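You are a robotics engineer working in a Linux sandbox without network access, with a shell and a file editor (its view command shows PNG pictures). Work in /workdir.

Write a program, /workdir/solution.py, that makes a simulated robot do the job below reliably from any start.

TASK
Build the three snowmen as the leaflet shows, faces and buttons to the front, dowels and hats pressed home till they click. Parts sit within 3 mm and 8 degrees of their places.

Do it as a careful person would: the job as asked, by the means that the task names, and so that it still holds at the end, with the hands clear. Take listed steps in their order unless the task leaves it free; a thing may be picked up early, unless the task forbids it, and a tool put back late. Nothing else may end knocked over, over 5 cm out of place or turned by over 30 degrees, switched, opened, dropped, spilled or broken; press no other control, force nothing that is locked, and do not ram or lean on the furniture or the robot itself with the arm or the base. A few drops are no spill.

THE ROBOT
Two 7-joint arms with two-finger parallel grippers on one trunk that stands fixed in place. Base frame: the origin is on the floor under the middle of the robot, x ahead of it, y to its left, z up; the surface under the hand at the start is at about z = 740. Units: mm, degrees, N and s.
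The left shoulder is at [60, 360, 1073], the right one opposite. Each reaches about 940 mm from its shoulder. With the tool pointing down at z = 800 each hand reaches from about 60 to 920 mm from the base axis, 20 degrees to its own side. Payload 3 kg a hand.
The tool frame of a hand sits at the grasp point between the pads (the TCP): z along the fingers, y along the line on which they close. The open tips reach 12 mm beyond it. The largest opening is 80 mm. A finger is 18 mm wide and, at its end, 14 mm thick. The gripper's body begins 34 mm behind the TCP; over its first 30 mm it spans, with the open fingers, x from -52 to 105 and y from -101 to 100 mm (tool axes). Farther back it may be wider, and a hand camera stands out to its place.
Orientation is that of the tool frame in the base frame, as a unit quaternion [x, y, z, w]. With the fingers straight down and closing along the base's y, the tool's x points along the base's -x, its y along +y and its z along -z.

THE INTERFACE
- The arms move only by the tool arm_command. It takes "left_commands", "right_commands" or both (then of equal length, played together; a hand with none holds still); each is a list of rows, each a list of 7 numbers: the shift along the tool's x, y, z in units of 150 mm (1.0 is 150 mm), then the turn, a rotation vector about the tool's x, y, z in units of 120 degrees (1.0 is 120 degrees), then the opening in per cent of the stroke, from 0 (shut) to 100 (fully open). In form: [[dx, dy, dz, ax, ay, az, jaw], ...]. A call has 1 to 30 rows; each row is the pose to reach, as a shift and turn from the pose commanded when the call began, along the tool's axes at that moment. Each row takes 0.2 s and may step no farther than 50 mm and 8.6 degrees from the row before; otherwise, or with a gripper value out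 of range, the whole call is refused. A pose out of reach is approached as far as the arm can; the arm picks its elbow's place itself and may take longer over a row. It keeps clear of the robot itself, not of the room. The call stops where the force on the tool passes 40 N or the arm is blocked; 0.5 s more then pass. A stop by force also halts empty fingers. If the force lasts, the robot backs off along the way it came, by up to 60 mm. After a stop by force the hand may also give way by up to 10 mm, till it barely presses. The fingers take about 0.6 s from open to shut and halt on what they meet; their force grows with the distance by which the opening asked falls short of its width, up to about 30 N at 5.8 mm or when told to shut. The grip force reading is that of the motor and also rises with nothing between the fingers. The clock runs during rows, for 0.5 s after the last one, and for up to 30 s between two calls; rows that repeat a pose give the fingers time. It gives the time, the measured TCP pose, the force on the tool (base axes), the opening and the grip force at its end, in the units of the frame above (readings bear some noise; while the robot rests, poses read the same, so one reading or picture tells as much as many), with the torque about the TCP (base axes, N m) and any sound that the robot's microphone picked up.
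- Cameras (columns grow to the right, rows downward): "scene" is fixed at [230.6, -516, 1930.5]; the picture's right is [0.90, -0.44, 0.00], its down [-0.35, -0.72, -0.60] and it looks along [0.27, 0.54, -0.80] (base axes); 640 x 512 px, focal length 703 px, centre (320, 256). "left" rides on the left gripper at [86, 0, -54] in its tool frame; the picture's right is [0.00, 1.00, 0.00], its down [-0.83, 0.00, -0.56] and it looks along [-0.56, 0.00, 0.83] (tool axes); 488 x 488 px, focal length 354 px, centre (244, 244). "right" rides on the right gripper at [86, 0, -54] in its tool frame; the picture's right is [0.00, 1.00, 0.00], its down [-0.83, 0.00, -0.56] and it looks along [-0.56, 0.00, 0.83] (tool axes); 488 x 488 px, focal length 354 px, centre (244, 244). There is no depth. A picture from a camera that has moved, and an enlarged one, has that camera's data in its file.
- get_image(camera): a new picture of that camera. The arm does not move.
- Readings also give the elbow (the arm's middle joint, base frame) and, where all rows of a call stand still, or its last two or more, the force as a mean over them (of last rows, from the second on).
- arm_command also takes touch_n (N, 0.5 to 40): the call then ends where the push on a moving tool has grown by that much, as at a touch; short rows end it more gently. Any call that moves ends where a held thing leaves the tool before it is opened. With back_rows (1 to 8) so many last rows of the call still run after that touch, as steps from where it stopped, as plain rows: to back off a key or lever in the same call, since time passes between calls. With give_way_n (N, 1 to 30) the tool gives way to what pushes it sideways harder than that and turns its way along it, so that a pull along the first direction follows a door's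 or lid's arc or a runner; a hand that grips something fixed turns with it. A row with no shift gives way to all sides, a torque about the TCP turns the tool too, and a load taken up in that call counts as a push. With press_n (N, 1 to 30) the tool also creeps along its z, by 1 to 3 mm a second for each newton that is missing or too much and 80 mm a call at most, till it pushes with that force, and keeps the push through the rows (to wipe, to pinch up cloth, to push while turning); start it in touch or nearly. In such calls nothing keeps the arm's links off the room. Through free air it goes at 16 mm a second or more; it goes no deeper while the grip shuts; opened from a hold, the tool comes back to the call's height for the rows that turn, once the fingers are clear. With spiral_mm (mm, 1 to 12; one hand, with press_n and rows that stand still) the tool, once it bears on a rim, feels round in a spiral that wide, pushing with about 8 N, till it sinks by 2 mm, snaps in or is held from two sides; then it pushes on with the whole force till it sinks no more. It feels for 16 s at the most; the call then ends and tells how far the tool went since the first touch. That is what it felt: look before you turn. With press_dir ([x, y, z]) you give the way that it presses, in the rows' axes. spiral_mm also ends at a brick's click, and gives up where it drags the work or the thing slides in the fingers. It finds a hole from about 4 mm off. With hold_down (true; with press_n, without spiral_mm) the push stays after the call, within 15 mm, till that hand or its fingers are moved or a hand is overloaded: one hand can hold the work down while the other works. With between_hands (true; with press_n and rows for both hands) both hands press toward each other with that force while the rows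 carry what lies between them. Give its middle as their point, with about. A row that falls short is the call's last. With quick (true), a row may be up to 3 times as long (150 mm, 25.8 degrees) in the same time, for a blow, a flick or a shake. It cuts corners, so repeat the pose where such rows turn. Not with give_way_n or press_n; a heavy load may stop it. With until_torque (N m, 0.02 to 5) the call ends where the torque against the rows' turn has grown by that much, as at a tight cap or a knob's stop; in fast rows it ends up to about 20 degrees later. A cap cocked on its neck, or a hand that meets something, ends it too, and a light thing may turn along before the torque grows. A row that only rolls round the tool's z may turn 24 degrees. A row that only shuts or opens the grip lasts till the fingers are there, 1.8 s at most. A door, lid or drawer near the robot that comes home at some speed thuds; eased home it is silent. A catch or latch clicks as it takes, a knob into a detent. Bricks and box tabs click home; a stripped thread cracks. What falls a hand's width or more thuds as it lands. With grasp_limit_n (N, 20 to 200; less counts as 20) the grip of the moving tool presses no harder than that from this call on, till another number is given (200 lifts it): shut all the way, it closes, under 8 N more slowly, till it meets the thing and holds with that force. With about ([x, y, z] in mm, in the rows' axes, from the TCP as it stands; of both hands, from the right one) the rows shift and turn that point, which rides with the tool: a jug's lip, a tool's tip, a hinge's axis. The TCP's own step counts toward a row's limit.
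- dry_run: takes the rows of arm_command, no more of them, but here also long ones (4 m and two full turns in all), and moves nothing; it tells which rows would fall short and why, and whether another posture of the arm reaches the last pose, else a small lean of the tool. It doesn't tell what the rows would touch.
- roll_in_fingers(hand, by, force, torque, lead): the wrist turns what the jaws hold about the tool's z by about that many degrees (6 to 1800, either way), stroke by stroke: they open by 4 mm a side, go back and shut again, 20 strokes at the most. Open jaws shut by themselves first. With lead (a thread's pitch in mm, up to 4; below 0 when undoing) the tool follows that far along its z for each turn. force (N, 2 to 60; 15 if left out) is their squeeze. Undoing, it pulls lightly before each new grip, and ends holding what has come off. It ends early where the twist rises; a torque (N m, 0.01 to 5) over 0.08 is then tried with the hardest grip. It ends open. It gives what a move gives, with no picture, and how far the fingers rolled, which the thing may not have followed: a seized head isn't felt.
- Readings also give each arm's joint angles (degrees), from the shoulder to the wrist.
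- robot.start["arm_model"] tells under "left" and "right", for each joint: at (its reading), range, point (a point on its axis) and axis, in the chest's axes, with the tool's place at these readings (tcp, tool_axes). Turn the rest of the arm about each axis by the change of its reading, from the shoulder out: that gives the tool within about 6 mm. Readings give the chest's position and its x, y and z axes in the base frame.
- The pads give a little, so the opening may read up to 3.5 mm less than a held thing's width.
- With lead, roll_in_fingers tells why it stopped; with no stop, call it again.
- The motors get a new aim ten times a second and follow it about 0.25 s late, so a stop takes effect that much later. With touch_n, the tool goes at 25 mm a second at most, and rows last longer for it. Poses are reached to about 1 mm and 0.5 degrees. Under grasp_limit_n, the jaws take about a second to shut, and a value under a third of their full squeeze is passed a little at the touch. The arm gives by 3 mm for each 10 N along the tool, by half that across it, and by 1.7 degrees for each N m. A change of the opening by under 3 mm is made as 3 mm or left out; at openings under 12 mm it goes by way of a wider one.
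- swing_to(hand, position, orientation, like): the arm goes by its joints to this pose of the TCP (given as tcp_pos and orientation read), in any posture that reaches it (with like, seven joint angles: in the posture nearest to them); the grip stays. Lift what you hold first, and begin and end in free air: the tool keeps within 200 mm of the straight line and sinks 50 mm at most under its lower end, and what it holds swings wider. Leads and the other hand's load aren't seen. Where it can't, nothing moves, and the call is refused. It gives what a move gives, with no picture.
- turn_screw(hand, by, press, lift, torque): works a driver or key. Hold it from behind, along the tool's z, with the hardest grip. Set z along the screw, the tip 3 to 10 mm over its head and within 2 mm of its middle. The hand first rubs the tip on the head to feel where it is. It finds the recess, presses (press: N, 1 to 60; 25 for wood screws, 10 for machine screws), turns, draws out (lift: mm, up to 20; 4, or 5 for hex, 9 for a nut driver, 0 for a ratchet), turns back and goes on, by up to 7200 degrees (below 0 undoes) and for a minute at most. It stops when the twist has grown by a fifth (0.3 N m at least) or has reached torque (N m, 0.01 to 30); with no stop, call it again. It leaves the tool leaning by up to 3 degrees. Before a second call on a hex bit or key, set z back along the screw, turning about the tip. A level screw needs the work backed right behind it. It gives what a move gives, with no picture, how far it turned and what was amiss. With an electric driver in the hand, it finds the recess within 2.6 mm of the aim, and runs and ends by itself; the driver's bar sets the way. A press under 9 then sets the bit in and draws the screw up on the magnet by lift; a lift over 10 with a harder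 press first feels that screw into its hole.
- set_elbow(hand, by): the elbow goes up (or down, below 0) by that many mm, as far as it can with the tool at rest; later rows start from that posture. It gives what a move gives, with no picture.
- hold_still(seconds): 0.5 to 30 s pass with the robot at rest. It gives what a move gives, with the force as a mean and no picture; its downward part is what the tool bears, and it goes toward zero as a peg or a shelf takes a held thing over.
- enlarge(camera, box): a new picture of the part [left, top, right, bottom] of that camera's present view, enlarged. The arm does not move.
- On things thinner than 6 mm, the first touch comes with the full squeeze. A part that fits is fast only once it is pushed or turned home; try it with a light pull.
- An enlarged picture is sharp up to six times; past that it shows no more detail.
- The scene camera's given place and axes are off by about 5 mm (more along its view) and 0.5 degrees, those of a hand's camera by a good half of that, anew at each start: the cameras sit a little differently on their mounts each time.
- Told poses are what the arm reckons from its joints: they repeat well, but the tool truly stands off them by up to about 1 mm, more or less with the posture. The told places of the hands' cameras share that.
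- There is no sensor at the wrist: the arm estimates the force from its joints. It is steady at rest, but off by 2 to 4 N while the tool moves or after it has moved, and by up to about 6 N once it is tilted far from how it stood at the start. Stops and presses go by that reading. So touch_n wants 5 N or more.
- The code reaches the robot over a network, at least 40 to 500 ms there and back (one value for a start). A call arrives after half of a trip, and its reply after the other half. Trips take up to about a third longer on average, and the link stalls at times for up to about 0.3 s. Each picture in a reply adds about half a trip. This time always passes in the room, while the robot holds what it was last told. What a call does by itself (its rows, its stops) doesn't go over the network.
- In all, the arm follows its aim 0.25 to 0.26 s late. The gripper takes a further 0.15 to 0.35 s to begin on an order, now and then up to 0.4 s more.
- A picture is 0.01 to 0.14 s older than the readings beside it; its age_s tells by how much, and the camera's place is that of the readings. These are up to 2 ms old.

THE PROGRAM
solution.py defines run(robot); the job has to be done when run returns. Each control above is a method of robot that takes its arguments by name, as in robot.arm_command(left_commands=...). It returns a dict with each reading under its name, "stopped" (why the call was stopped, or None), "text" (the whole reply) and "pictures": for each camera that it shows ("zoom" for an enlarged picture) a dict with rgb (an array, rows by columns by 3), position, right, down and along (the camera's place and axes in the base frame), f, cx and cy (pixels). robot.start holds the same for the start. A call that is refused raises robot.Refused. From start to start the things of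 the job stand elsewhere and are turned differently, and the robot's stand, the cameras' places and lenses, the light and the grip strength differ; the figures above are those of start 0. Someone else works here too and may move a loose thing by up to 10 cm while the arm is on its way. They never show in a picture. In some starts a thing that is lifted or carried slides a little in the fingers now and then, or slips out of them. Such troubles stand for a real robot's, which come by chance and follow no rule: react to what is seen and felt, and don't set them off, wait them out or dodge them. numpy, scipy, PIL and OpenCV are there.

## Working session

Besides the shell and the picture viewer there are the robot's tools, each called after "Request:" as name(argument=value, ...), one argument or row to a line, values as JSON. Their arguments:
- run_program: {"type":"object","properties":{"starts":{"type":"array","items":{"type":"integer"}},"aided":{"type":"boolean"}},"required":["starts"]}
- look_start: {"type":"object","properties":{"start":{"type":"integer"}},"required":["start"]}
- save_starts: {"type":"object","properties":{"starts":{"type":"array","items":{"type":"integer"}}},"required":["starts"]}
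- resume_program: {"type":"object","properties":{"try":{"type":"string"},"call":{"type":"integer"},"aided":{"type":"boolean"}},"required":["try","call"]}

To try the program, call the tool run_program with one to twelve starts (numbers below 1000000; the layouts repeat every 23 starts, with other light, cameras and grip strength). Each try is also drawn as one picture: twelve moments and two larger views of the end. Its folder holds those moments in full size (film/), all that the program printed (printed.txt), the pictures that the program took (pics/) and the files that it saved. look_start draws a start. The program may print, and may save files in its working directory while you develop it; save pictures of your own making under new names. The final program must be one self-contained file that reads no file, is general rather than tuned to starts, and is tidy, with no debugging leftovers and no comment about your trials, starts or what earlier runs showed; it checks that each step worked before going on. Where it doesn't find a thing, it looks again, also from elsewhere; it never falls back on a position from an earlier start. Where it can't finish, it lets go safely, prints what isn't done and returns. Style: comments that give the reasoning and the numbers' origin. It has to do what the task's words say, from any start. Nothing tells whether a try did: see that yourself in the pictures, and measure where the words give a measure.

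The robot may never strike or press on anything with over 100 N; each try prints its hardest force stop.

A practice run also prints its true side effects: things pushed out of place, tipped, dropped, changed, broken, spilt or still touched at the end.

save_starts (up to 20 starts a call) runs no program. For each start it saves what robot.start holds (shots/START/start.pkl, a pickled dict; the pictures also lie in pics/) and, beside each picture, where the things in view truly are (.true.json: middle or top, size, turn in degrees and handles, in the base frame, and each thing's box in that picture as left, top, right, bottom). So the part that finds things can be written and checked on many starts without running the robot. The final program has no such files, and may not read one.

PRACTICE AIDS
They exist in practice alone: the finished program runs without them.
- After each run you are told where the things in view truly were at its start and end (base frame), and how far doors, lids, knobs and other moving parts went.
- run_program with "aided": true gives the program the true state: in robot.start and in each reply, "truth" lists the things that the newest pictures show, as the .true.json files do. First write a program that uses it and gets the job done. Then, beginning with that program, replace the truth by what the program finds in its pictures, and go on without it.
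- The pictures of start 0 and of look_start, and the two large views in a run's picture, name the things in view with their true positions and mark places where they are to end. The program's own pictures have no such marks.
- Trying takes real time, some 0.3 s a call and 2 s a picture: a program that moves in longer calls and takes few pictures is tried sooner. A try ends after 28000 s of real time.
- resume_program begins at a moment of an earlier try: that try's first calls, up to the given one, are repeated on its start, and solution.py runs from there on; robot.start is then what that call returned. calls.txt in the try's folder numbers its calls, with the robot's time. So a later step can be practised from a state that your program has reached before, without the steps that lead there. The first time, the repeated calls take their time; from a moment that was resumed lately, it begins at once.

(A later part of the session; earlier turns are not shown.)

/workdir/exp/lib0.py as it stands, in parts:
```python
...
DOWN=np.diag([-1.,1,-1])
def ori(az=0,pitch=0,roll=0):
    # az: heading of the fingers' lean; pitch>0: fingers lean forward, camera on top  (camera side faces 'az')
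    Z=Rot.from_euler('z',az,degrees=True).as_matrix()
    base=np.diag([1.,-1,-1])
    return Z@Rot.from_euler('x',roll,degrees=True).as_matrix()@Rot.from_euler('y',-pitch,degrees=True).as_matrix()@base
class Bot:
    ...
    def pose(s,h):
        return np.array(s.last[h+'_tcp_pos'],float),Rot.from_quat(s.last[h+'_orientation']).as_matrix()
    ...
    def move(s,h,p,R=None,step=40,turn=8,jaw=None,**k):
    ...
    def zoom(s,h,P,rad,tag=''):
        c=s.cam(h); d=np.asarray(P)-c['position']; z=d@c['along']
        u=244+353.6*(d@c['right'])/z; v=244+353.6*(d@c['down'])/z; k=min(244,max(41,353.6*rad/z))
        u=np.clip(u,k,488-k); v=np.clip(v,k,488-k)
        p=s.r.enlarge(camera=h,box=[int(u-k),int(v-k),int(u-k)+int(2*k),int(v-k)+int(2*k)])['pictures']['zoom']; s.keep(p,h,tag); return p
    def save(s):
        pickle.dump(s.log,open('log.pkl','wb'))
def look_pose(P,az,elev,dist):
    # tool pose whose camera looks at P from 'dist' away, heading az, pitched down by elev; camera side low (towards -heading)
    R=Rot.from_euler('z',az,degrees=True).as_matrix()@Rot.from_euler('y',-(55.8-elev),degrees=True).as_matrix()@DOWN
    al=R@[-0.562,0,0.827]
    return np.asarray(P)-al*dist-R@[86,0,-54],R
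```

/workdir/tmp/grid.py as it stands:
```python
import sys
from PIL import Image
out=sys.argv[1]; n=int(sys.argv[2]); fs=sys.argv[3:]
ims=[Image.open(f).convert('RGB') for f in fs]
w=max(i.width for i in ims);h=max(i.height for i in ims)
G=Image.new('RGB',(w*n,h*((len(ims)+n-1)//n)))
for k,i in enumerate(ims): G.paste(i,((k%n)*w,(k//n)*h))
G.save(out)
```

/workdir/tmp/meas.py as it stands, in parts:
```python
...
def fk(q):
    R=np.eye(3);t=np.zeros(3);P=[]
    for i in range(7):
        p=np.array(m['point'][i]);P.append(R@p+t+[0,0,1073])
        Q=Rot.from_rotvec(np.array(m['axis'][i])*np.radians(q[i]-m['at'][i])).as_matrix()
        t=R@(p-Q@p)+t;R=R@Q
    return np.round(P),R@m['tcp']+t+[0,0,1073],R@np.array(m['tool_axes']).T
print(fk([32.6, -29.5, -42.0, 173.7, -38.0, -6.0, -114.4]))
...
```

Request:
run_program(
  starts=[22,1],
  aided=true,
)

```text
start 22: the program ran to its end; ended at 45 s after 35 calls; force stops 0; side effects: none; picture: runs/006_start22/film.png
truly, at the start (base frame, mm): red buttoned ball middle [756.0, 693.0, 765.0], turned 153.0 degrees; red buttoned belly middle [419.0, 359.0, 760.0], turned -165.0 degrees; red scarf ring middle [745.0, 226.0, 760.0], turned -90.0 degrees; red cheeked head middle [634.0, 684.0, 756.0], turned 2.0 degrees; green buttoned ball middle [592.0, 434.0, 770.0], turned -84.0 degrees; green buttoned belly middle [871.0, 441.0, 757.0], turned 76.0 degrees; green scarf ring middle [745.0, 156.0, 760.0], turned -90.0 degrees; green cheeked head middle [747.0, 451.0, 763.0], turned -104.0 degrees; blue buttoned ball middle [737.0, 368.0, 767.0], turned -147.0 degrees; blue buttoned belly middle [783.0, 543.0, 764.0], turned 128.0 degrees; blue scarf ring middle [745.0, 296.0, 760.0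], turned -90.0 degrees; blue cheeked head middle [502.0, 550.0, 761.0], turned 63.0 degrees; red tipped dowel middle [745.0, -94.0, 830.0], turned -90.0 degrees; red banded hat middle [615.0, -134.0, 762.0], turned -90.0 degrees; green tipped dowel middle [745.0, -154.0, 822.0], turned -90.0 degrees; green banded hat middle [577.0, 26.0, 761.0], turned 105.0 degrees
truly, at the end (base frame, mm): red buttoned ball middle [756.0, 693.0, 765.0], turned 153.0 degrees; red scarf ring middle [745.0, 226.0, 760.0], turned -90.0 degrees; red cheeked head middle [634.0, 684.0, 756.0], turned 2.0 degrees; green buttoned ball middle [592.0, 434.0, 770.0], turned -84.0 degrees; green buttoned belly middle [871.0, 441.0, 757.0], turned 76.0 degrees; green scarf ring middle [745.0, 156.0, 760.0], turned -90.0 degrees; green cheeked head middle [747.0, 451.0, 763.0], turned -104.0 degrees; blue buttoned ball middle [737.0, 368.0, 767.0], turned -147.0 degrees; blue buttoned belly middle [783.0, 543.0, 764.0], turned 128.0 degrees; blue scarf ring middle [745.0, 296.0, 760.0], turned -90.0 degrees; blue cheeked head middle [502.0, 550.0, 761.0], turned 63.0 degrees; red tipped dowel middle [745.0, -94.0, 830.0], turned -90.0 degrees; red banded hat middle [615.0, -134.0, 762.0], turned -90.0 degrees; green tipped dowel middle [745.0, -154.0, 822.0], turned -90.0 degrees; green banded hat middle [577.0, 26.0, 761.0], turned 105.0 degrees; blue tipped dowel middle [745.0, -34.0, 814.0], turned -90.0 degrees
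right t 2.4 err [ 0.1 -0.7 -1. ] 0.3 q [11.8, -26.8, -10.1, 148.9, -5.2, 57.6, 5.5] F [0.1, 0.9, 1.2] w 79.9 0.2
left t 4.1 err [-0.4 -1.  -0.1] 0.2 q [5.3, -4.6, 7.1, 127.3, 0.6, 57.5, 12.1] F [-1.2, -0.2, 2.0] w 79.9 0.1
every row is in reach
every row is in reach
every row is in reach
every row is in reach
left t 6.0 err [-0.2  1.   0.4] 0.1 q [7.8, -2.7, 9.9, 124.9, 0.4, 57.8, 17.4] F [-0.8, 0.5, 0.4] w 79.9 0.1
left t 10.8 err [0.  0.1 0.2] 0.3 q [-81.0, -59.7, 82.8, 91.8, 8.5, 96.2, 88.4] F [-1.8, -2.6, 1.5] w 79.9 0.0
left t 12.1 err [ 0.5 -0.5 -0.4] 0.4 q [-83.3, -58.1, 84.7, 92.6, 7.8, 85.6, 82.1] F [-2.6, -3.2, 1.5] w 79.9 0.2
left t 15.6 err [-0.1  0.9  0.1] 0.3 q [-56.2, -9.2, 72.0, 124.9, 10.1, 58.1, 10.1] F [-1.5, -1.1, -0.2] w 79.9 0.1
left t 17.4 err [ 0.  -0.1  0.2] 0.4 q [-43.7, -16.1, 53.4, 142.2, 30.0, 8.7, -15.1] F [-1.9, -2.3, 2.1] w 79.9 0.1
left t 19.8 err [ 0.8  1.3 -0.7] 0.5 q [-78.8, -27.4, 102.1, 113.1, 19.5, 33.7, 18.1] F [-0.1, -1.0, 2.1] w 79.9 0.1
left t 22.5 err [-0.1 -0.5  0.1] 0.3 q [-70.6, -10.2, 76.4, 132.3, 13.1, 50.9, -2.6] F [-0.7, -1.7, 0.9] w 79.9 0.0
STOP stopped in row 11 (left hand): the arm was blocked; the commanded pose is now the measured one
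left t 25.2 err [-21.9 -68.6  19.1] 2.0 q [-65.3, 39.3, 47.1, 102.7, -33.9, 47.8, -4.3] F [0.5, -1.3, 0.8] w 79.9 0.1
STOP stopped in row 1 (left hand): the arm was blocked; the commanded pose is now the measured one
left t 26.5 err [313.7 266.8  21.7] 2.2 q [-64.4, 38.8, 45.8, 102.9, -32.8, 47.4, -4.8] F [-0.8, -0.5, 0.6] w 79.9 0.0
left t 29.0 err [-0.1  0.2 -0.3] 0.4 q [-56.8, 26.1, 31.1, 118.8, -30.1, 35.1, 55.1] F [0.2, -2.0, 1.7] w 79.9 0.0
left t 31.5 err [ 0.7 -0.4 -0.2] 0.1 q [-70.2, 6.4, 60.2, 146.9, -13.1, 22.8, 7.4] F [-0.3, -1.3, 0.6] w 79.9 0.1
left t 34.5 err [-0.9  0.4  0. ] 0.4 q [-34.2, 52.3, 38.3, 79.8, -36.5, 52.5, 11.7] F [0.0, -0.9, 0.2] w 79.9 0.3
left t 37.0 err [ 0.3 -1.1 -1.4] 0.3 q [-54.4, 36.4, 47.0, 111.8, -35.6, 39.7, -1.6] F [0.2, -0.1, 1.2] w 79.9 0.0
left t 39.1 err [ 0.9  0.5 -0.1] 0.1 q [-56.2, 44.8, 56.0, 105.9, -39.3, 49.0, -40.4] F [-0.7, -0.2, 1.2] w 79.9 0.0
left t 41.6 err [-0.2  0.2  0.4] 0.5 q [-52.6, 41.6, 42.1, 100.0, -35.1, 44.1, 5.1] F [-0.2, -2.7, 1.7] w 79.9 0.0
left t 44.4 err [-1.2  1.7 -0.8] 0.6 q [-94.4, -6.3, 70.8, 155.4, 26.0, 21.0, -47.5] F [0.4, -1.5, -0.2] w 79.9 0.0

start 1: the program ran to its end; ended at 49 s after 35 calls; force stops 1, the hardest at 40 N; side effects: none; picture: runs/006_start1/film.png
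truly, at the start (base frame, mm): red buttoned ball middle [687.0, 602.0, 774.0], turned -178.0 degrees; red buttoned belly middle [562.0, 341.0, 769.0], turned -139.0 degrees; red scarf ring middle [795.0, 176.0, 760.0], turned -90.0 degrees; red cheeked head middle [705.0, 404.0, 765.0], turned 87.0 degrees; green buttoned ball middle [462.0, 476.0, 761.0], turned 109.0 degrees; green buttoned belly middle [775.0, 560.0, 766.0], turned -59.0 degrees; green scarf ring middle [795.0, 106.0, 760.0], turned -90.0 degrees; green cheeked head middle [881.0, 394.0, 753.0], turned 95.0 degrees; blue buttoned ball middle [756.0, 324.0, 767.0], turned 3.0 degrees; blue buttoned belly middle [818.0, 452.0, 764.0], turned 109.0 degrees; blue scarf ring middle [795.0, 246.0, 760.0], turned -90.0 degrees; blue cheeked head middle [539.0, 562.0, 761.0], turned -99.0 degrees; red tipped dowel middle [795.0, -144.0, 830.0], turned -90.0 degrees; red banded hat middle [665.0, -184.0, 762.0], turned -90.0 degrees; green tipped dowel middle [795.0, -204.0, 822.0], turned -90.0 degrees; green banded hat middle [645.0, -34.0, 761.0], turned -90.0 degrees
truly, at the end (base frame, mm): red buttoned ball middle [687.0, 602.0, 774.0], turned -178.0 degrees; red buttoned belly middle [562.0, 341.0, 769.0], turned -139.0 degrees; red scarf ring middle [795.0, 176.0, 760.0], turned -90.0 degrees; red cheeked head middle [705.0, 404.0, 765.0], turned 87.0 degrees; green buttoned ball middle [462.0, 476.0, 761.0], turned 109.0 degrees; green buttoned belly middle [775.0, 560.0, 766.0], turned -59.0 degrees; green scarf ring middle [795.0, 106.0, 760.0], turned -90.0 degrees; green cheeked head middle [881.0, 394.0, 753.0], turned 95.0 degrees; blue buttoned ball middle [756.0, 324.0, 767.0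], turned 3.0 degrees; blue buttoned belly middle [818.0, 452.0, 764.0], turned 109.0 degrees; blue scarf ring middle [795.0, 246.0, 760.0], turned -90.0 degrees; blue cheeked head middle [539.0, 562.0, 761.0], turned -99.0 degrees; red tipped dowel middle [795.0, -144.0, 830.0], turned -90.0 degrees; red banded hat middle [665.0, -184.0, 762.0], turned -90.0 degrees; green tipped dowel middle [795.0, -204.0, 822.0], turned -90.0 degrees; green banded hat middle [645.0, -34.0, 761.0], turned -90.0 degrees
, 3.1, -1.7] w 80.0 0.1
every row is in reach
every row is in reach
every row is in reach
every row is in reach
left t 5.8 err [-0.2  0.4  0.4] 0.1 q [6.4, -2.6, 11.2, 124.8, 0.5, 57.8, 17.4] F [-1.0, 1.0, -1.3] w 80.0 0.1
left t 10.8 err [-0.6  0.6 -0.5] 0.2 q [-81.0, -60.4, 82.5, 92.0, 8.8, 96.2, 88.0] F [-3.1, 1.5, -1.3] w 80.0 0.0
left t 12.2 err [ 0.3 -0.6  0.9] 0.5 q [-83.4, -58.5, 84.3, 92.5, 8.4, 85.7, 81.8] F [-2.3, -0.2, -1.9] w 80.0 0.1
left t 15.9 err [-0.3  0.8 -0.7] 0.2 q [-58.0, -9.9, 73.6, 124.9, 11.1, 58.3, 9.5] F [-0.7, -0.5, -1.8] w 80.0 0.2
left t 18.1 err [-0.3 -0.2  0.7] 0.3 q [-44.3, -16.4, 54.1, 142.1, 31.1, 8.8, -15.9] F [-1.8, -1.0, -0.7] w 80.0 0.1
left t 20.5 err [ 1.8  0.8 -1.6] 0.4 q [-79.0, -28.3, 102.0, 112.7, 21.1, 34.3, 17.1] F [0.8, -0.5, -0.3] w 80.0 0.1
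left t 23.1 err [ 0.1 -0.6  1.1] 0.4 q [-71.2, -11.1, 76.9, 132.3, 14.3, 50.9, -3.9] F [-0.8, 0.1, -0.9] w 80.0 0.0
STOP stopped in row 9 (left hand): the arm was blocked (forearm on something outside); the commanded pose is now the measured one
left t 25.5 err [-15.  -72.3  23.4] 2.8 q [-73.5, 25.5, 55.9, 123.1, -28.7, 40.1, -7.4] F [-0.7, 0.6, -1.6] w 80.0 0.1
left t 27.8 err [-0.6  1.3 -0.7] 0.5 q [-90.7, 20.2, 81.5, 146.4, -28.7, 29.5, -34.6] F [1.0, 0.1, -1.1] w 80.0 0.0
left t 30.3 err [-0.6 -0.2 -0.6] 0.7 q [-49.8, 25.8, 44.9, 124.1, -30.8, 33.1, 16.9] F [-1.1, 0.1, -2.2] w 80.0 0.1
left t 33.0 err [ 0.2  1.6 -1.2] 0.3 q [-63.7, -17.3, 53.2, 165.4, 42.8, 22.8, -50.2] F [-0.8, 0.8, -0.4] w 80.0 0.0
STOP stopped in row 9 (left hand): the arm was blocked (forearm on something outside); the commanded pose is now the measured one
left t 36.9 err [-45.4 -12.5  -3.2] 3.5 q [-52.0, 32.6, 40.2, 112.1, -36.2, 39.7, 37.3] F [-0.6, 2.5, -0.7] w 80.0 0.0
STOP stopped in row 2 (left hand): the arm was blocked; the commanded pose is now the measured one
left t 39.8 err [-142.   105.4    7.1] 25.7 q [-50.7, 32.6, 40.2, 112.7, -36.6, 39.2, 37.3] F [1.3, 1.1, -0.1] w 80.0 0.1
left t 42.7 err [-0.4  0.5  0.8] 0.3 q [-11.5, 43.1, 27.1, 85.3, -29.8, 60.4, 118.8] F [-1.5, 0.0, -2.6] w 80.0 0.0
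left t 46.2 err [ 0.8 -1.1  0.2] 0.9 q [-44.3, 45.1, 43.7, 95.6, -39.4, 46.6, 14.0] F [0.5, 0.5, -0.9] w 80.0 0.0
STOP stopped in row 2 (left hand): the force on the tool passed its limit at 40 N (the readings are from after the stop); the commanded pose is now the measured one
left t 48.7 err [ 273.6 -121.4    1.5] 8.0 q [-44.8, 44.2, 43.6, 97.2, -39.1, 45.7, 13.8] F [-0.2, 0.4, 0.5] w 80.0 0.0
```

```bash
cd /workdir; python3 tmp/grid.py tmp/g.png 4 runs/006_start22/pics/0[01][1-9]_left.png runs/006_start22/pics/010_left.png 2>/dev/null || ls runs/006_start22/pics; python3 - <<'E'
import pickle,numpy as np,cv2
from PIL import Image
L=pickle.load(open('/workdir/runs/006_start22/log.pkl','rb'))
Image.fromarray(np.hstack([l['rgb'] for l in L[:4]])).save('/workdir/tmp/g.png')
L=L[4:]+pickle.load(open('/workdir/runs/006_start1/log.pkl','rb'))[4:]
ims=[cv2.putText(cv2.resize(l['rgb'],(300,300),interpolation=cv2.INTER_AREA),l['tag'],(3,14),0,.5,(255,255,0)) for l in L]
Image.fromarray(np.vstack([np.hstack(ims[i:i+6]) for i in (0,6,12)])).save('/workdir/tmp/g2.png')
E
```

```text
(no output)
```

View /workdir/tmp/g.png

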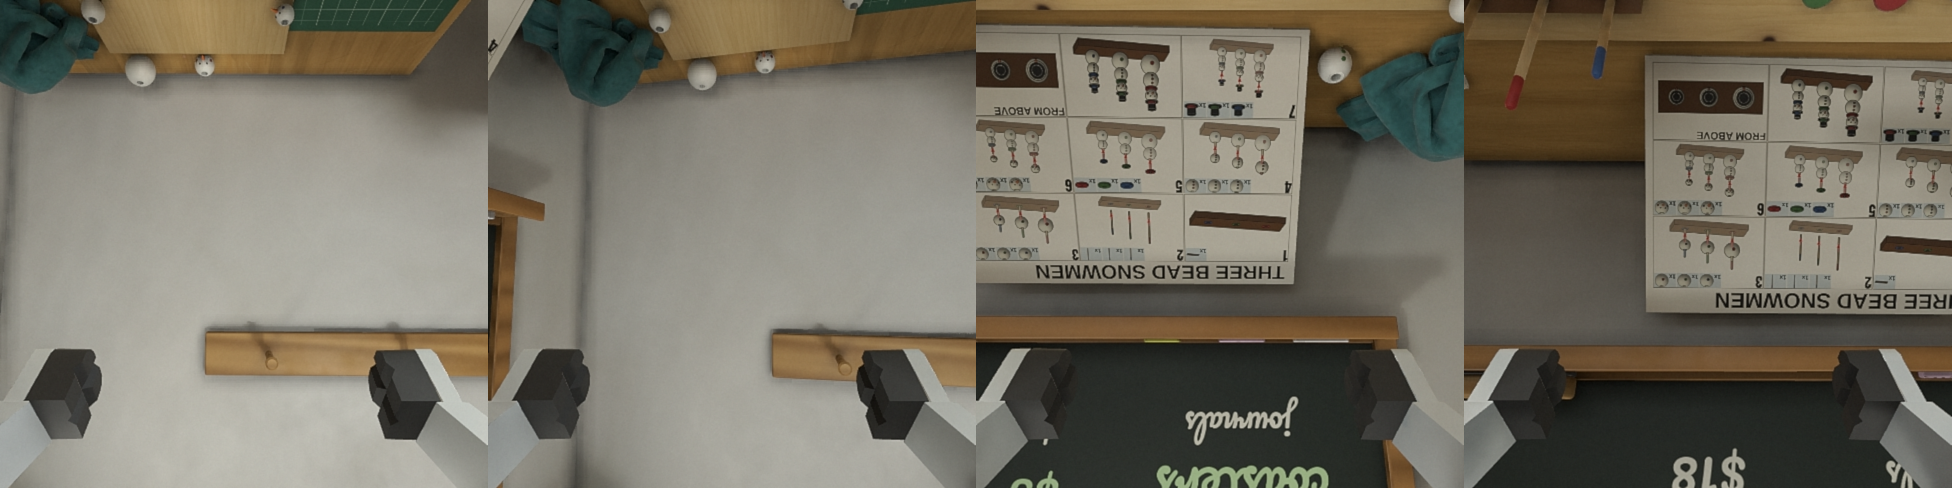

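View /workdir/tmp/g2.png

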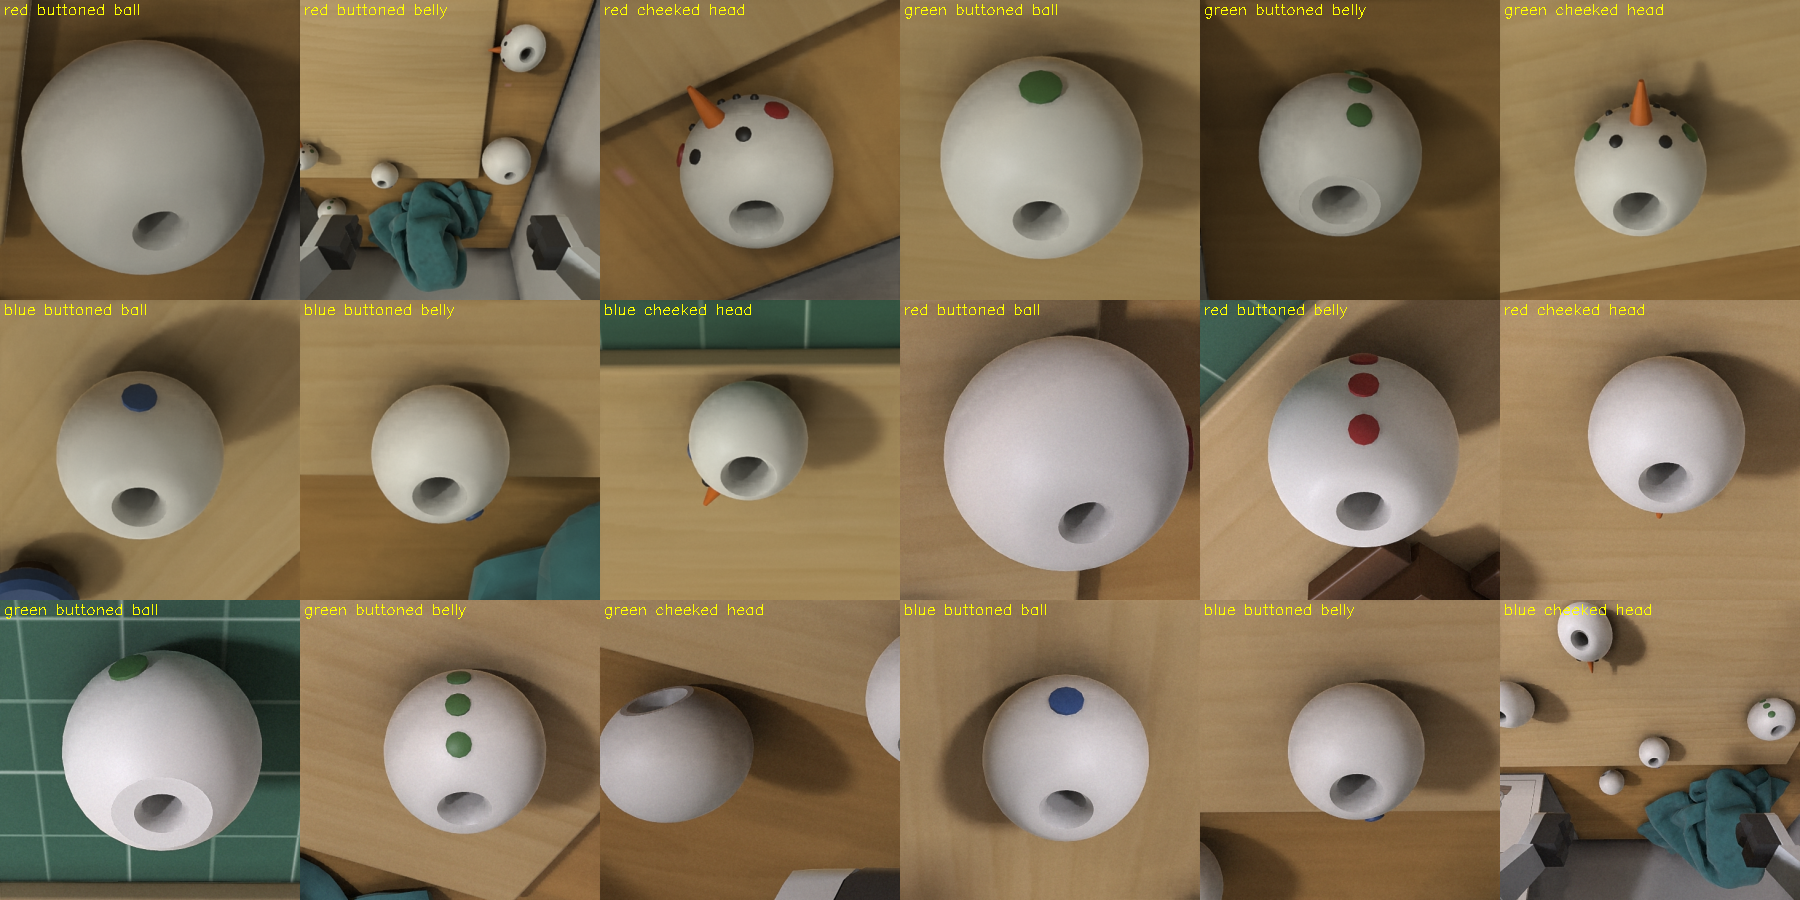

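```bash
cd /workdir; cat > tmp/meas2.py <<'E'
import pickle,numpy as np,cv2,json
np.set_printoptions(suppress=True,precision=1)
L=pickle.load(open('runs/006_start22/log.pkl','rb'))
def ray(l,u,v):
    d=l['along']+l['right']*(u-l['cx'])/l['f']+l['down']*(v-l['cy'])/l['f']; return l['position'],d/np.linalg.norm(d)
def tri(*rs):
    A=sum(np.eye(3)-np.outer(d,d) for o,d in rs);b=sum((np.eye(3)-np.outer(d,d))@o for o,d in rs);return np.linalg.solve(A,b)
def pl(l,u,v,ax,val):
    o,d=ray(l,u,v);return o+d*(val-o[ax])/d[ax]
print('start22 (dx0,dy+50)')
print('table left edge',pl(L[0],300,74,2,740),pl(L[0],408,74,2,740),pl(L[0],60,78,2,740),'mat',pl(L[0],300,30,2,740),pl(L[0],436,32,2,740))
print('board corners',pl(L[0],108,53,2,749),pl(L[0],286,54,2,749))
print('table front edge',pl(L[0],465,2,2,740))
print('leaflet',pl(L[2],1309-976,30,2,740),pl(L[3],1646-1464,57,2,740), 'table back',pl(L[3],100,163,2,740))
print('leaflet top R',pl(L[2],1294-976,283,1,pl(L[2],1309-976,30,2,740)[1]),pl(L[3],1646-1464,312,1,pl(L[3],1646-1464,57,2,740)[1]))
print('chalk', tri(ray(L[2],1181-976,342),ray(L[3],488,380)))
S={s:pickle.load(open(f'shots/{s}/start.pkl','rb'))['pictures']['scene'] for s in range(23)}
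def sh(r,d): return r[0]+np.array(d),r[1]
# start 4: dx50 dy-50 ; move into start22 frame
d4=[-50,100,0]
print('peg tip',tri(ray(L[0],271,361),sh(ray(S[4],112,285),d4),ray(L[1],844-488,368)))
print('rail end',tri(ray(L[0],206,374),sh(ray(S[4],17,198),d4)),tri(ray(L[0],206,332),sh(ray(S[4],62,200),d4)))
d5=[-50,50,0];d3=[0,100,0];d6=[-50,0,0]
print('shelf front left',tri(ray(L[2],1398-976,316),sh(ray(S[3],112,92),d3),sh(ray(S[5],255,22),d5),sh(ray(S[4],215,95),d4)))
print('cloth',[pl(L[0],u,v,2,750) for u,v in [(100,45),(60,85),(5,85),(50,5)]], [pl(L[2],u-976,v,2,750) for u,v in [(1338,108),(1440,32),(1430,155)]])
print('peg2',pl(L[0],405,361,1,700))
c=pickle.load(open('shots/3/start.pkl','rb'))['pictures']
print('start3 (dx0,dy-50)')
print('sockets',tri(ray(c['left'],116,268),ray(c['scene'],356,324)),tri(ray(c['left'],37,268),ray(c['scene'],403,313)))
for z in (769,):
  print([pl(c['left'],u,v,2,z) for u,v in [(37,268),(116,268),(201,268),(249,236),(249,296)]])
print('board',pl(c['scene'],90,272,2,749),pl(c['scene'],109,452,2,749),pl(c['scene'],611,333,2,749))
print('rack',[pl(c['right'],u,v,2,772) for u,v in [(148,260),(321,260),(150,286),(319,286)]],[pl(c['right'],u,v,2,749) for u,v in [(153,247),(318,247)]])
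print('towel',[pl(c['right'],u,v,2,750) for u,v in [(45,148),(95,235),(117,335)]])
print('mat',[pl(S[4],u,v,2,741)+[-50,0,0] for u,v in [(255,440),(495,385),(463,288)]],'table',[pl(S[4],u,v,2,741)+[-50,0,0] for u,v in [(203,460),(640,365),(163,160),(555,88)]])
E
python3 tmp/meas2.py
cat > tmp/meas3.py <<'E'
import pickle,numpy as np,cv2,json
np.set_printoptions(suppress=True,precision=1)
from scipy.spatial.transform import Rotation as Rot
for s in (22,1):
  L=pickle.load(open(f'runs/006_start{s}/log.pkl','rb'))[4:]
  T={}
  for c in ['scene','left','right']:
      for t in json.load(open(f'/workdir/shots/{s}/pics/000_{c}.true.json'))['things']: T[t['name']]=t
  for l in L:
    if l['f']<1000: continue
    t=T[l['tag']]
    im=cv2.GaussianBlur(l['rgb'],(0,0),1.2).astype(float); r,g,b=im.transpose(2,0,1)
    sat=(im.max(2)-im.min(2))/im.max(2)
    m=((sat<0.25)&(im.max(2)>50)).astype(np.uint8)
    n,lab,st,ce=cv2.connectedComponentsWithStats(m); k=1+np.argmax(st[1:,4])
    cs,_=cv2.findContours((lab==k).astype(np.uint8),cv2.RETR_EXTERNAL,cv2.CHAIN_APPROX_NONE); c=cv2.convexHull(cs[0])[:,0]+.5
    def ray(u,v):
        d=l['along']+np.outer((u-l['cx'])/l['f'],l['right'])+np.outer((v-l['cy'])/l['f'],l['down']); return d/np.linalg.norm(d,axis=1)[:,None]
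    D=ray(c[:,0],c[:,1]); a=np.linalg.lstsq(D,np.ones(len(D)),rcond=None)[0]; ang=np.arccos(1/np.linalg.norm(a)); a/=np.linalg.norm(a)
    dist=np.linalg.norm(t['centre']-l['position']); R=dist*np.sin(ang); C=l['position']+a*dist
    print(s,l['tag'],t['size'],t['tilt'],'D',round(2*R,1),'off',C-t['centre'])
    hull=np.zeros_like(m);cv2.fillConvexPoly(hull,c.astype(np.int32),1)
    n,lab,st,ce=cv2.connectedComponentsWithStats(cv2.erode(hull,np.ones((3,3)))&((sat>0.35)|(im.max(2)<45)).astype(np.uint8))
    for k in range(1,n):
        if st[k,4]<60: continue
        d=ray(ce[k,:1]+.5,ce[k,1:]+.5)[0]; o=l['position']-C; B=o@d; q=B*B-o@o+(R+.6)**2
        if q<0: continue
        nrm=(o+d*(-B-np.sqrt(q)))/(R+.6)
        print('     spot',im[lab==k].mean(0),'elev',round(np.degrees(np.arcsin(nrm[2])),1),'az',round((np.degrees(np.arctan2(nrm[1],nrm[0]))-t['yaw']+90+180)%360-180,1),'size',st[k,2:4]*dist/l['f']*(1-R/dist*.8))
E
python3 tmp/meas3.py
```

```text
start22 (dx0,dy+50)
table left edge [444.2 749.  740. ] [220.6 748.8 740. ] [949.4 764.4 740. ] mat [464.9 617.6 740. ] [230.9 622.4 740. ]
board corners [810.1 666.6 749. ] [482.7 669.3 749. ]
table front edge [222.7 555.8 740. ]
leaflet [839.3 401.2 740. ] [832.7 -22.7 740. ] table back [1032.4 -192.1  740. ]
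leaflet top R [ 996.9  401.2 1003.9] [ 958.8  -22.7 1011.1]
chalk [ 875.4  262.3 1086.1]
peg tip [ 513.3  659.3 1300.3]
rail end [ 631.8  743.8 1342.4] [ 643.9  730.7 1268.2]
shelf front left [ 943.5  517.3 1050.3]
cloth [array([815. , 642.6, 750. ]), array([954. , 774.1, 750. ]), array([1071.7,  774.3,  750. ]), array([852.9, 550. , 750. ])] [array([965. , 473.7, 750. ]), array([832.5, 544.3, 750. ]), array([1101.3,  687. ,  750. ])]
peg2 [ 272.1  700.  1308.1]
start3 (dx0,dy-50)
sockets [594.1 126.4 774.5] [593.9  44.1 774.9]
[array([595.8,  37.1, 769. ]), array([595.8, 119.8, 769. ]), array([595.7, 208.7, 769. ]), array([555.9, 258.6, 769. ]), array([635. , 259.2, 769. ])]
board [807.4 571.  749. ] [488.3 576.7 749. ] [ 482.9 -302.1  749. ]
rack [array([ 729.9, -277.4,  772. ]), array([ 729.7, -107.1,  772. ]), array([ 763.6, -280.5,  772. ]), array([ 763.4, -105. ,  772. ])] [array([ 730.3, -277.5,  749. ]), array([ 730.1, -106.1,  749. ])]
towel [array([ 625., -356.,  750.]), array([ 714.9, -333.7,  750. ]), array([ 863.3, -341.3,  750. ])]
mat [array([240.1, 511. , 741. ]), array([234.9, -83.2, 741. ]), array([482.5, -81.5, 741. ])] table [array([224.1, 637. , 741. ]), array([ 201.8, -449. ,  741. ]), array([1022.6,  637. ,  741. ]), array([1006.8, -540.4,  741. ])]
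22 red buttoned ball [55.0, 55.0, 49.0] 0 D 55.0 off [ 2.1 -3.3  0.8]
     spot [42.  41.  36.2] elev 72.5 az 144.9 size [2.7 2. ]
22 red cheeked head [36.0, 47.0, 33.0] 0 D 36.2 off [1.2 3.  2.9]
     spot [94.7 37.9 31.5] elev -4.9 az -46.6 size [5.7 4. ]
     spot [136.8  75.1  35.4] elev -2.8 az -0.9 size [5.4 5.1]
     spot [35.7 32.7 28.1] elev 17.8 az -22.7 size [3.2 2.8]
     spot [33.1 30.3 25.9] elev 19.9 az 20.2 size [2.1 3. ]
     spot [39.1 38.2 34. ] elev 68.8 az -29.6 size [5.7 1.2]
22 green buttoned ball [47.0, 47.0, 42.0] 0 D 46.5 off [ 2.  -3.8  1.5]
     spot [53.6 74.9 39.9] elev 3.1 az -1.5 size [9.3 7.2]
     spot [41.9 41.1 36.2] elev 69.6 az -9.4 size [2.4 0.8]
22 green buttoned belly [38.0, 38.0, 34.0] 180 D 38.0 off [ 1.5 -3.8  1.4]
     spot [44.9 61.4 34.1] elev -8.0 az -179.9 size [5.  2.2]
     spot [50.1 70.2 38.5] elev 16.8 az 178.9 size [5.4 5. ]
     spot [40.6 39.4 34.6] elev 68.2 az -166.9 size [3.2 1.1]
22 green cheeked head [31.0, 42.0, 28.0] 0 D 29.6 off [ 3.6 -5.   4.4]
     spot [61.2 82.5 47.3] elev -11.3 az 45.5 size [3.4 3.2]
     spot [36.5 33.2 28.4] elev 11.8 az 18.7 size [2.5 2.1]
     spot [34.3 31.1 25.9] elev 11.1 az -25.1 size [2.7 2.7]
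22 blue buttoned ball [39.0, 39.0, 35.0] 0 D 38.2 off [-1.9 -4.   2.2]
     spot [37.2 46.6 61.5] elev 5.8 az -1.0 size [6.9 4.1]
22 blue buttoned belly [32.0, 32.0, 29.0] 0 D 31.9 off [ 1.4 -4.2  1.3]
     spot [51.9 65.5 87.8] elev 48.5 az 13.4 size [3.1 1.8]
22 blue cheeked head [27.0, 38.0, 25.0] 0 D 28.4 off [-1.7 -2.  -1.5]
     spot [41.2 40.3 35.1] elev 64.3 az -161.0 size [2.5 0.7]
1 red buttoned ball [55.0, 55.0, 49.0] 0 D 55.2 off [0.4 2.9 1.1]
     spot [42.1 40.3 38.8] elev 73.3 az 104.5 size [3.6 1.4]
1 red buttoned belly [45.0, 45.0, 40.0] 0 D 45.6 off [2.6 1.8 0.3]
     spot [64.2 29.3 25.6] elev -14.0 az 0.1 size [6.3 1.1]
     spot [83.9 33.9 30.5] elev 8.1 az -0.1 size [6.9 5.4]
     spot [106.9  40.9  40.8] elev 35.6 az -0.2 size [6.9 6.9]
1 red cheeked head [36.0, 47.0, 33.0] 0 D 36.5 off [-1.6  3.2 -1.4]
1 green buttoned ball [47.0, 47.0, 42.0] 180 D 89.1 off [-0.1 -0.6 -0. ]
     spot [60.8 94.2 81.3] elev -5.3 az -166.5 size [2.2 1.9]
     spot [60.3 93.6 80.5] elev 0.5 az -171.2 size [3.7 3.1]
     spot [59.5 92.4 79.9] elev 2.2 az -178.2 size [1.7 1.5]
     spot [54.6 84.7 73.1] elev 0.2 az 130.3 size [3.6 2.2]
     spot [62.6 96.9 83.3] elev -12.5 az -154.9 size [2. 1.]
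     spot [62.4 96.8 83.1] elev 6.1 az -157.7 size [2.9 8.3]
     spot [61.2 94.7 81.2] elev 9.4 az -167.9 size [3.7 5. ]
     spot [55.  85.4 73.4] elev -1.6 az 119.0 size [1.9 2.6]
     spot [62.8 97.2 83.8] elev 3.1 az -159.9 size [2.1 3.2]
     spot [50.9 79.1 67.9] elev 7.0 az 125.1 size [1.2 1.9]
     spot [23.1 34.3 27.4] elev 20.9 az 130.9 size [29.9 13.7]
     spot [51.8 80.7 68.8] elev 2.0 az 115.0 size [2.4 1. ]
     spot [45.3 71.4 44.3] elev 27.6 az 165.1 size [7.5 4.6]
     spot [62.3 96.5 82.8] elev 21.3 az -159.6 size [3.2 5.6]
     spot [62.8 97.  83.1] elev 18.9 az -157.4 size [1.5 1.9]
     spot [27.9 41.7 33.5] elev 29.7 az 118.6 size [9.8 6. ]
     spot [60.1 93.7 80.7] elev 29.1 az -159.4 size [1.5 1.1]
     spot [62.5 96.8 83. ] elev 27.9 az -153.6 size [2.  3.1]
     spot [62.4 96.6 82.7] elev 31.0 az -151.2 size [1.7 2.6]
     spot [63.  97.6 83.8] elev 34.5 az -152.0 size [3.9 2. ]
     spot [59.5 92.  79.2] elev 42.3 az -166.7 size [2.  1.9]
     spot [61.8 95.8 81.8] elev 40.2 az -154.9 size [3. 3.]
     spot [62.6 97.2 83.2] elev 38.4 az -146.0 size [2.1 4.2]
     spot [62.5 96.7 82.7] elev 38.2 az -149.6 size [1.9 1.6]
     spot [60.4 93.5 80.4] elev 46.5 az -162.6 size [2.5 2.5]
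     spot [61.6 95.4 81.9] elev 41.8 az -151.2 size [2.6 2.1]
     spot [62.9 97.7 83.7] elev 50.3 az -139.0 size [ 8.1 11.7]
     spot [60.8 94.1 80.9] elev 50.9 az -162.7 size [2.1 1.6]
     spot [62.1 96.1 82.4] elev 47.6 az -150.3 size [1.2 2.4]
     spot [39.  60.7 50. ] elev 43.1 az 104.3 size [3. 2.]
     spot [61.1 95.  81. ] elev 53.8 az -163.7 size [1.6 2.7]
     spot [48.1 74.8 63.7] elev 46.6 az 107.1 size [2.4 2.1]
     spot [62.2 96.7 82.9] elev 59.8 az -155.8 size [11.7  9. ]
     spot [58.9 91.6 78.5] elev 51.7 az 97.8 size [13.4  8.6]
     spot [63.6 98.5 85. ] elev 44.9 az -134.2 size [1.2 2. ]
     spot [58.8 91.2 78.1] elev 47.9 az 98.4 size [3.9 2.7]
     spot [59.3 92.1 78.8] elev 47.5 az 83.3 size [3.4 2.1]
     spot [59.2 91.9 79.1] elev 60.9 az 107.2 size [2.  1.7]
     spot [62.9 97.8 83.8] elev 55.7 az -119.4 size [8.6 6. ]
     spot [62.6 97.4 83.5] elev 70.1 az -150.7 size [15.8  5.8]
     spot [59.9 93.2 79.6] elev 58.3 az 84.7 size [15.8  6.3]
     spot [60.9 94.6 80.9] elev 75.2 az 129.9 size [15.7  5.7]
1 green buttoned belly [38.0, 38.0, 34.0] 0 D 37.8 off [-0.2  2.7  1.2]
     spot [59.3 76.8 45.5] elev -21.9 az -0.9 size [5.2 1.4]
     spot [67.7 92.4 55.9] elev 5.0 az -1.0 size [5.3 4.3]
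     spot [ 73.9 104.1  65.5] elev 31.9 az -4.7 size [4.3 4.8]
1 green cheeked head [31.0, 42.0, 28.0] 67 D 31.6 off [ 0.9  5.3 -0.5]
1 blue buttoned ball [39.0, 39.0, 35.0] 0 D 39.0 off [-3.1  1.   1.1]
     spot [ 49.8  66.2 105.1] elev 7.2 az 1.3 size [7.5 5.9]
     spot [39.2 37.6 36.8] elev 69.6 az 1.4 size [2.3 1.2]
1 blue buttoned belly [32.0, 32.0, 29.0] 0 D 32.3 off [0.8 2.9 0.7]
     spot [41.2 39.2 38.1] elev 65.7 az 160.7 size [4.  1.1]
```

```bash
mkdir -p /workdir/src; cd /workdir
cat > src/a_kin.py <<'E'
def unit(v):
    v = np.asarray(v, float)
    return v / np.maximum(np.linalg.norm(v, axis=-1, keepdims=True), 1e-9)


def turn(axis, degrees):
    """Rotation matrices about an axis; takes one angle or many."""
    vector = np.asarray(degrees, float)[..., None] * unit(axis)
    matrices = Rotation.from_rotvec(vector.reshape(-1, 3), degrees=True).as_matrix()
    return matrices.reshape(vector.shape[:-1] + (3, 3))


def turn_between(a, b):
    """Rotation vector (degrees, base axes) that takes orientation a to orientation b."""
    relative = b @ np.swapaxes(a, -1, -2)
    vector = Rotation.from_matrix(relative.reshape(-1, 3, 3)).as_rotvec(degrees=True)
    return vector.reshape(relative.shape[:-2] + (3,))


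class Chain:
    """Kinematics of one arm, from the model that the robot tells. Works on many postures at once."""

    def __init__(self, model, chest_position, chest_axes):
        chest = np.array(chest_axes, float).T
        self.at = np.array(model['at'], float)
        self.low, self.high = np.array(model['range'], float).T
        self.points = np.array(model['point']) @ chest.T + chest_position
        self.axes = unit(np.array(model['axis']) @ chest.T)
        self.tcp = chest @ model['tcp'] + chest_position
        self.tool_axes = Rotation.from_matrix(chest @ np.array(model['tool_axes']).T).as_matrix()
        self.cross = np.array([np.cross(np.eye(3), axis) for axis in self.axes])

    def links(self, q):
        """Rigid motion (rotations, shifts) of each link away from the model's own posture."""
        angle = np.radians(np.atleast_2d(q) - self.at)[..., None, None]
        local = np.eye(3) + np.sin(angle) * self.cross + (1 - np.cos(angle)) * (self.cross @ self.cross)
        R, t = np.empty_like(local), np.empty(local.shape[:3])
        last_R, last_t = np.eye(3), np.zeros(3)
        for i, point in enumerate(self.points):
            R[:, i] = last_R @ local[:, i]
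            t[:, i] = last_t + last_R @ point - R[:, i] @ point
            last_R, last_t = R[:, i], t[:, i]
        return R, t

    def tool(self, q):
        R, t = self.links(q)
        return R[:, 6] @ self.tcp + t[:, 6], R[:, 6] @ self.tool_axes

    def solve(self, q, p, R, rounds=25, keep=0.0):
        """Damped least squares from postures q to tool poses (p, R), `keep` degrees inside the joint ranges.

        Returns the postures and what they miss the poses by (mm; a degree counts as 3.5 mm).
        """
        q = np.atleast_2d(q).astype(float)
        low, high = self.low + keep, self.high - keep
        for i in range(rounds + 1):
            LR, Lt = self.links(q)
            tcp = LR[:, 6] @ self.tcp + Lt[:, 6]
            error = np.hstack([p - tcp, 200 * np.radians(turn_between(LR[:, 6] @ self.tool_axes, R))])
            miss = np.linalg.norm(error, axis=1)
            if i == rounds or miss.max() < 0.05:
                return q, miss
            axes = np.einsum('nijk,ik->nij', LR, self.axes)
            arms = tcp[:, None] - np.einsum('nijk,ik->nij', LR, self.points) - Lt
            J = np.concatenate([np.cross(axes, arms), 200 * axes], axis=2)
            for _ in range(2):
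                system = np.swapaxes(J, 1, 2) @ J + 30 * np.eye(6)
                step = np.degrees(J @ np.linalg.solve(system, error[..., None]))[..., 0]
                J = J * ~((q <= low) & (step < 0) | (q >= high) & (step > 0))[..., None]
            step /= np.maximum(1, np.abs(step).max(axis=1, keepdims=True) / 25)
            q = np.clip(q + step, low, high)
E
cat > tmp/t1.py <<'E'
import numpy as np,pickle
from scipy.spatial.transform import Rotation
np.set_printoptions(suppress=True,precision=1)
exec(open('src/a_kin.py').read())
s=pickle.load(open('shots/3/start.pkl','rb'))
C={h:Chain(s['arm_model'][h],s['chest position'],s['chest axes']) for h in ('left','right')}
pairs=[('left',[5.3,-18.8,3.6,153.5,1.7,45.4,7.5],[11.8,-19.2,-3.1,154,-1.8,44.9,-34.8]),
('left',[18.7,-19.2,-10.4,153.7,-4.2,45.3,-78.1],[32.3,-20.3,-24.3,153.2,-11.2,46.3,-162.8]),
('right',[20.0,-8.5,13.7,139.4,2.5,48.7,32.0],[52.1,-11.6,-17.3,139.7,74.9,41.8,-111.5]),
('left',[7.8,-2.7,9.9,124.9,0.4,57.8,17.4],[-81.0,-59.7,82.8,91.8,8.5,96.2,88.4]),
('left',[-83.3,-58.1,84.7,92.6,7.8,85.6,82.1],[-56.2,-9.2,72.0,124.9,10.1,58.1,10.1]),
('left',[-56.2,-9.2,72.0,124.9,10.1,58.1,10.1],[-43.7,-16.1,53.4,142.2,30.0,8.7,-15.1]),
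('left',[-43.7,-16.1,53.4,142.2,30.0,8.7,-15.1],[-78.8,-27.4,102.1,113.1,19.5,33.7,18.1]),
('left',[-70.2,6.4,60.2,146.9,-13.1,22.8,7.4],[-34.2,52.3,38.3,79.8,-36.5,52.5,11.7])]
for h,a,b in pairs:
    c=C[h];p0,R0=c.tool(a);p1,R1=c.tool(b);w=turn_between(R0,R1)[0];q=np.array(a)
    for f in np.linspace(0,1,30)[1:]:
        q,m=c.solve(q,p0+(p1-p0)*f,Rotation.from_rotvec(w*f,degrees=True).as_matrix()@R0,5)
    print(q[0],np.array(b))
E
python3 tmp/t1.py
```

```text
[ 11.8 -19.2  -3.1 154.   -1.8  44.9 -34.8] [ 11.8 -19.2  -3.1 154.   -1.8  44.9 -34.8]
[  32.4  -20.3  -24.4  153.2  -11.3   46.3 -162.7] [  32.3  -20.3  -24.3  153.2  -11.2   46.3 -162.8]
[  53.5  -11.7  -18.6  139.7   74.7   41.5 -111.4] [  52.1  -11.6  -17.3  139.7   74.9   41.8 -111.5]
[ 77.9  17.9 -47.   90.1 -30.5 103.6 118.9] [-81.  -59.7  82.8  91.8   8.5  96.2  88.4]
[-57.1  -9.7  72.8 124.9  10.7  58.2   9.7] [-56.2  -9.2  72.  124.9  10.1  58.1  10.1]
[-43.5 -16.1  53.2 142.2  29.8   8.7 -14.9] [-43.7 -16.1  53.4 142.2  30.    8.7 -15.1]
[-78.7 -27.7 101.9 113.1  20.   33.8  17.8] [-78.8 -27.4 102.1 113.1  19.5  33.7  18.1]
[-34.2  52.3  38.2  79.8 -36.4  52.5  11.7] [-34.2  52.3  38.3  79.8 -36.5  52.5  11.7]
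```

```bash
cd /workdir; cat > exp/lib1.py <<'E'
from scipy.spatial.transform import Rotation
def swing(b,h,p,R):
    s=b.r.start; c=Chain(s['arm_model'][h],s['chest position'],s['chest axes'])
    seeds=np.array([[a,10,e,120,0,60,w] for a in (-40,0,40) for e in (-30,0,30) for w in (-170,-90,0,90)],float)
    q,m=c.solve(seeds,np.array(p,float),R,40,keep=8)
    LR,Lt=c.links(q); el=LR[:,3]@c.points[3]+Lt[:,3]
    cost=m*10-el[:,2]+np.maximum(0,el[:,1]-380)*3+0.1*np.abs(q-b.last[h+'_joint angles']).sum(1)
    k=np.argmin(cost); t0=b.last['t']; q0=np.array(b.last[h+'_joint angles'])
    try: r=b.r.swing_to(hand=h,position=[float(x) for x in p],orientation=[float(x) for x in Rotation.from_matrix(R).as_quat()],like=[float(x) for x in q[k]])
    except b.r.Refused as e: print('REFUSED',e,q[k].round(),m[k]); return None
    b.last=r; p0,R0=b.pose(h)
    print('swing',h,'dt',round(r['t']-t0,1),'maxdq',np.abs(q[k]-q0).max().round(),'miss',m[k].round(1),'qerr',(r[h+'_joint angles']-q[k]).round(1),'err',np.round(p0-p,1),np.linalg.norm(turn_between(R0,R)).round(2),r['stopped'] or '')
    return r
def extra(r):
    print('   >>',[l for l in r['text'].split('\n') if not l.startswith(('left_','right_','chest','t:')) and 'joints allow' not in l])
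E
cat > exp/e3.py <<'E'
def run(robot):
    b=Bot(robot)
    S=np.array([595.,176,774])
    for az,el,d,dy in [(0,56,300,0),(0,80,280,0),(80,60,300,0),(-80,60,300,0),(0,35,330,0),(170,70,280,0)]:
        r=swing(b,'left',*look_pose(S,az,el,d)); b.zoom('left',S,115,'cal')
    extra(r)
    swing(b,'left',[420,420,1000],DOWN)
    for az,el,d,dy in [(0,56,300,0),(45,70,280,0),(90,45,300,0),(20,35,330,0)]:
        swing(b,'right',*look_pose(S,az,el,d)); b.zoom('right',S,115,'cal')
    swing(b,'right',*look_pose([595,-34,760],0,30,230)); b.zoom('right',[595,-34,760],28,'hat');b.zoom('right',[615,-109,760],28,'hat')
    swing(b,'right',*look_pose([745,106,760],20,35,260)); b.zoom('right',[745,106,760],28,'ring');b.zoom('right',S-[0,82,0],20,'socket')
    swing(b,'right',[745,-84,960],ori(150,0))
    b.zoom('right',[745,-84,820],70,'dowel')
    swing(b,'right',[745,-84,930],ori(180,0))
    b.move('right',[745,-84,862],jaw=40); b.move('right',[745,-84,862]);b.move('right',[745,-84,862],jaw=0)
    b.move('right',[745,-84,940])
    b.move('right',[595,94,920])
    b.zoom('right',[595,94,840],70,'held')
    swing(b,'left',*look_pose([595,94,800],-45,40,330)); b.zoom('left',[595,94,830],80,'side')
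    b.move('right',[595,94,888]);b.move('right',[595,94,888])
    b.zoom('right',[595,94,776],20,'held'); b.zoom('left',[595,94,780],20,'side')
    for z in (882,878,874,870,868,866,864,862,860,858,856):
        r=b.move('right',[595,94,z],touch_n=30); extra(r)
        if r['stopped']: break
    b.zoom('left',[595,94,830],80,'side')
    b.move('right',b.pose('right')[0],jaw=60);b.move('right',b.pose('right')[0],jaw=60)
    b.move('right',[595,94,960])
    b.zoom('left',[595,94,830],80,'side')
    b.save()
E
cat exp/lib0.py src/a_kin.py exp/lib1.py exp/e3.py > solution.py
```

```text
(no output)
```

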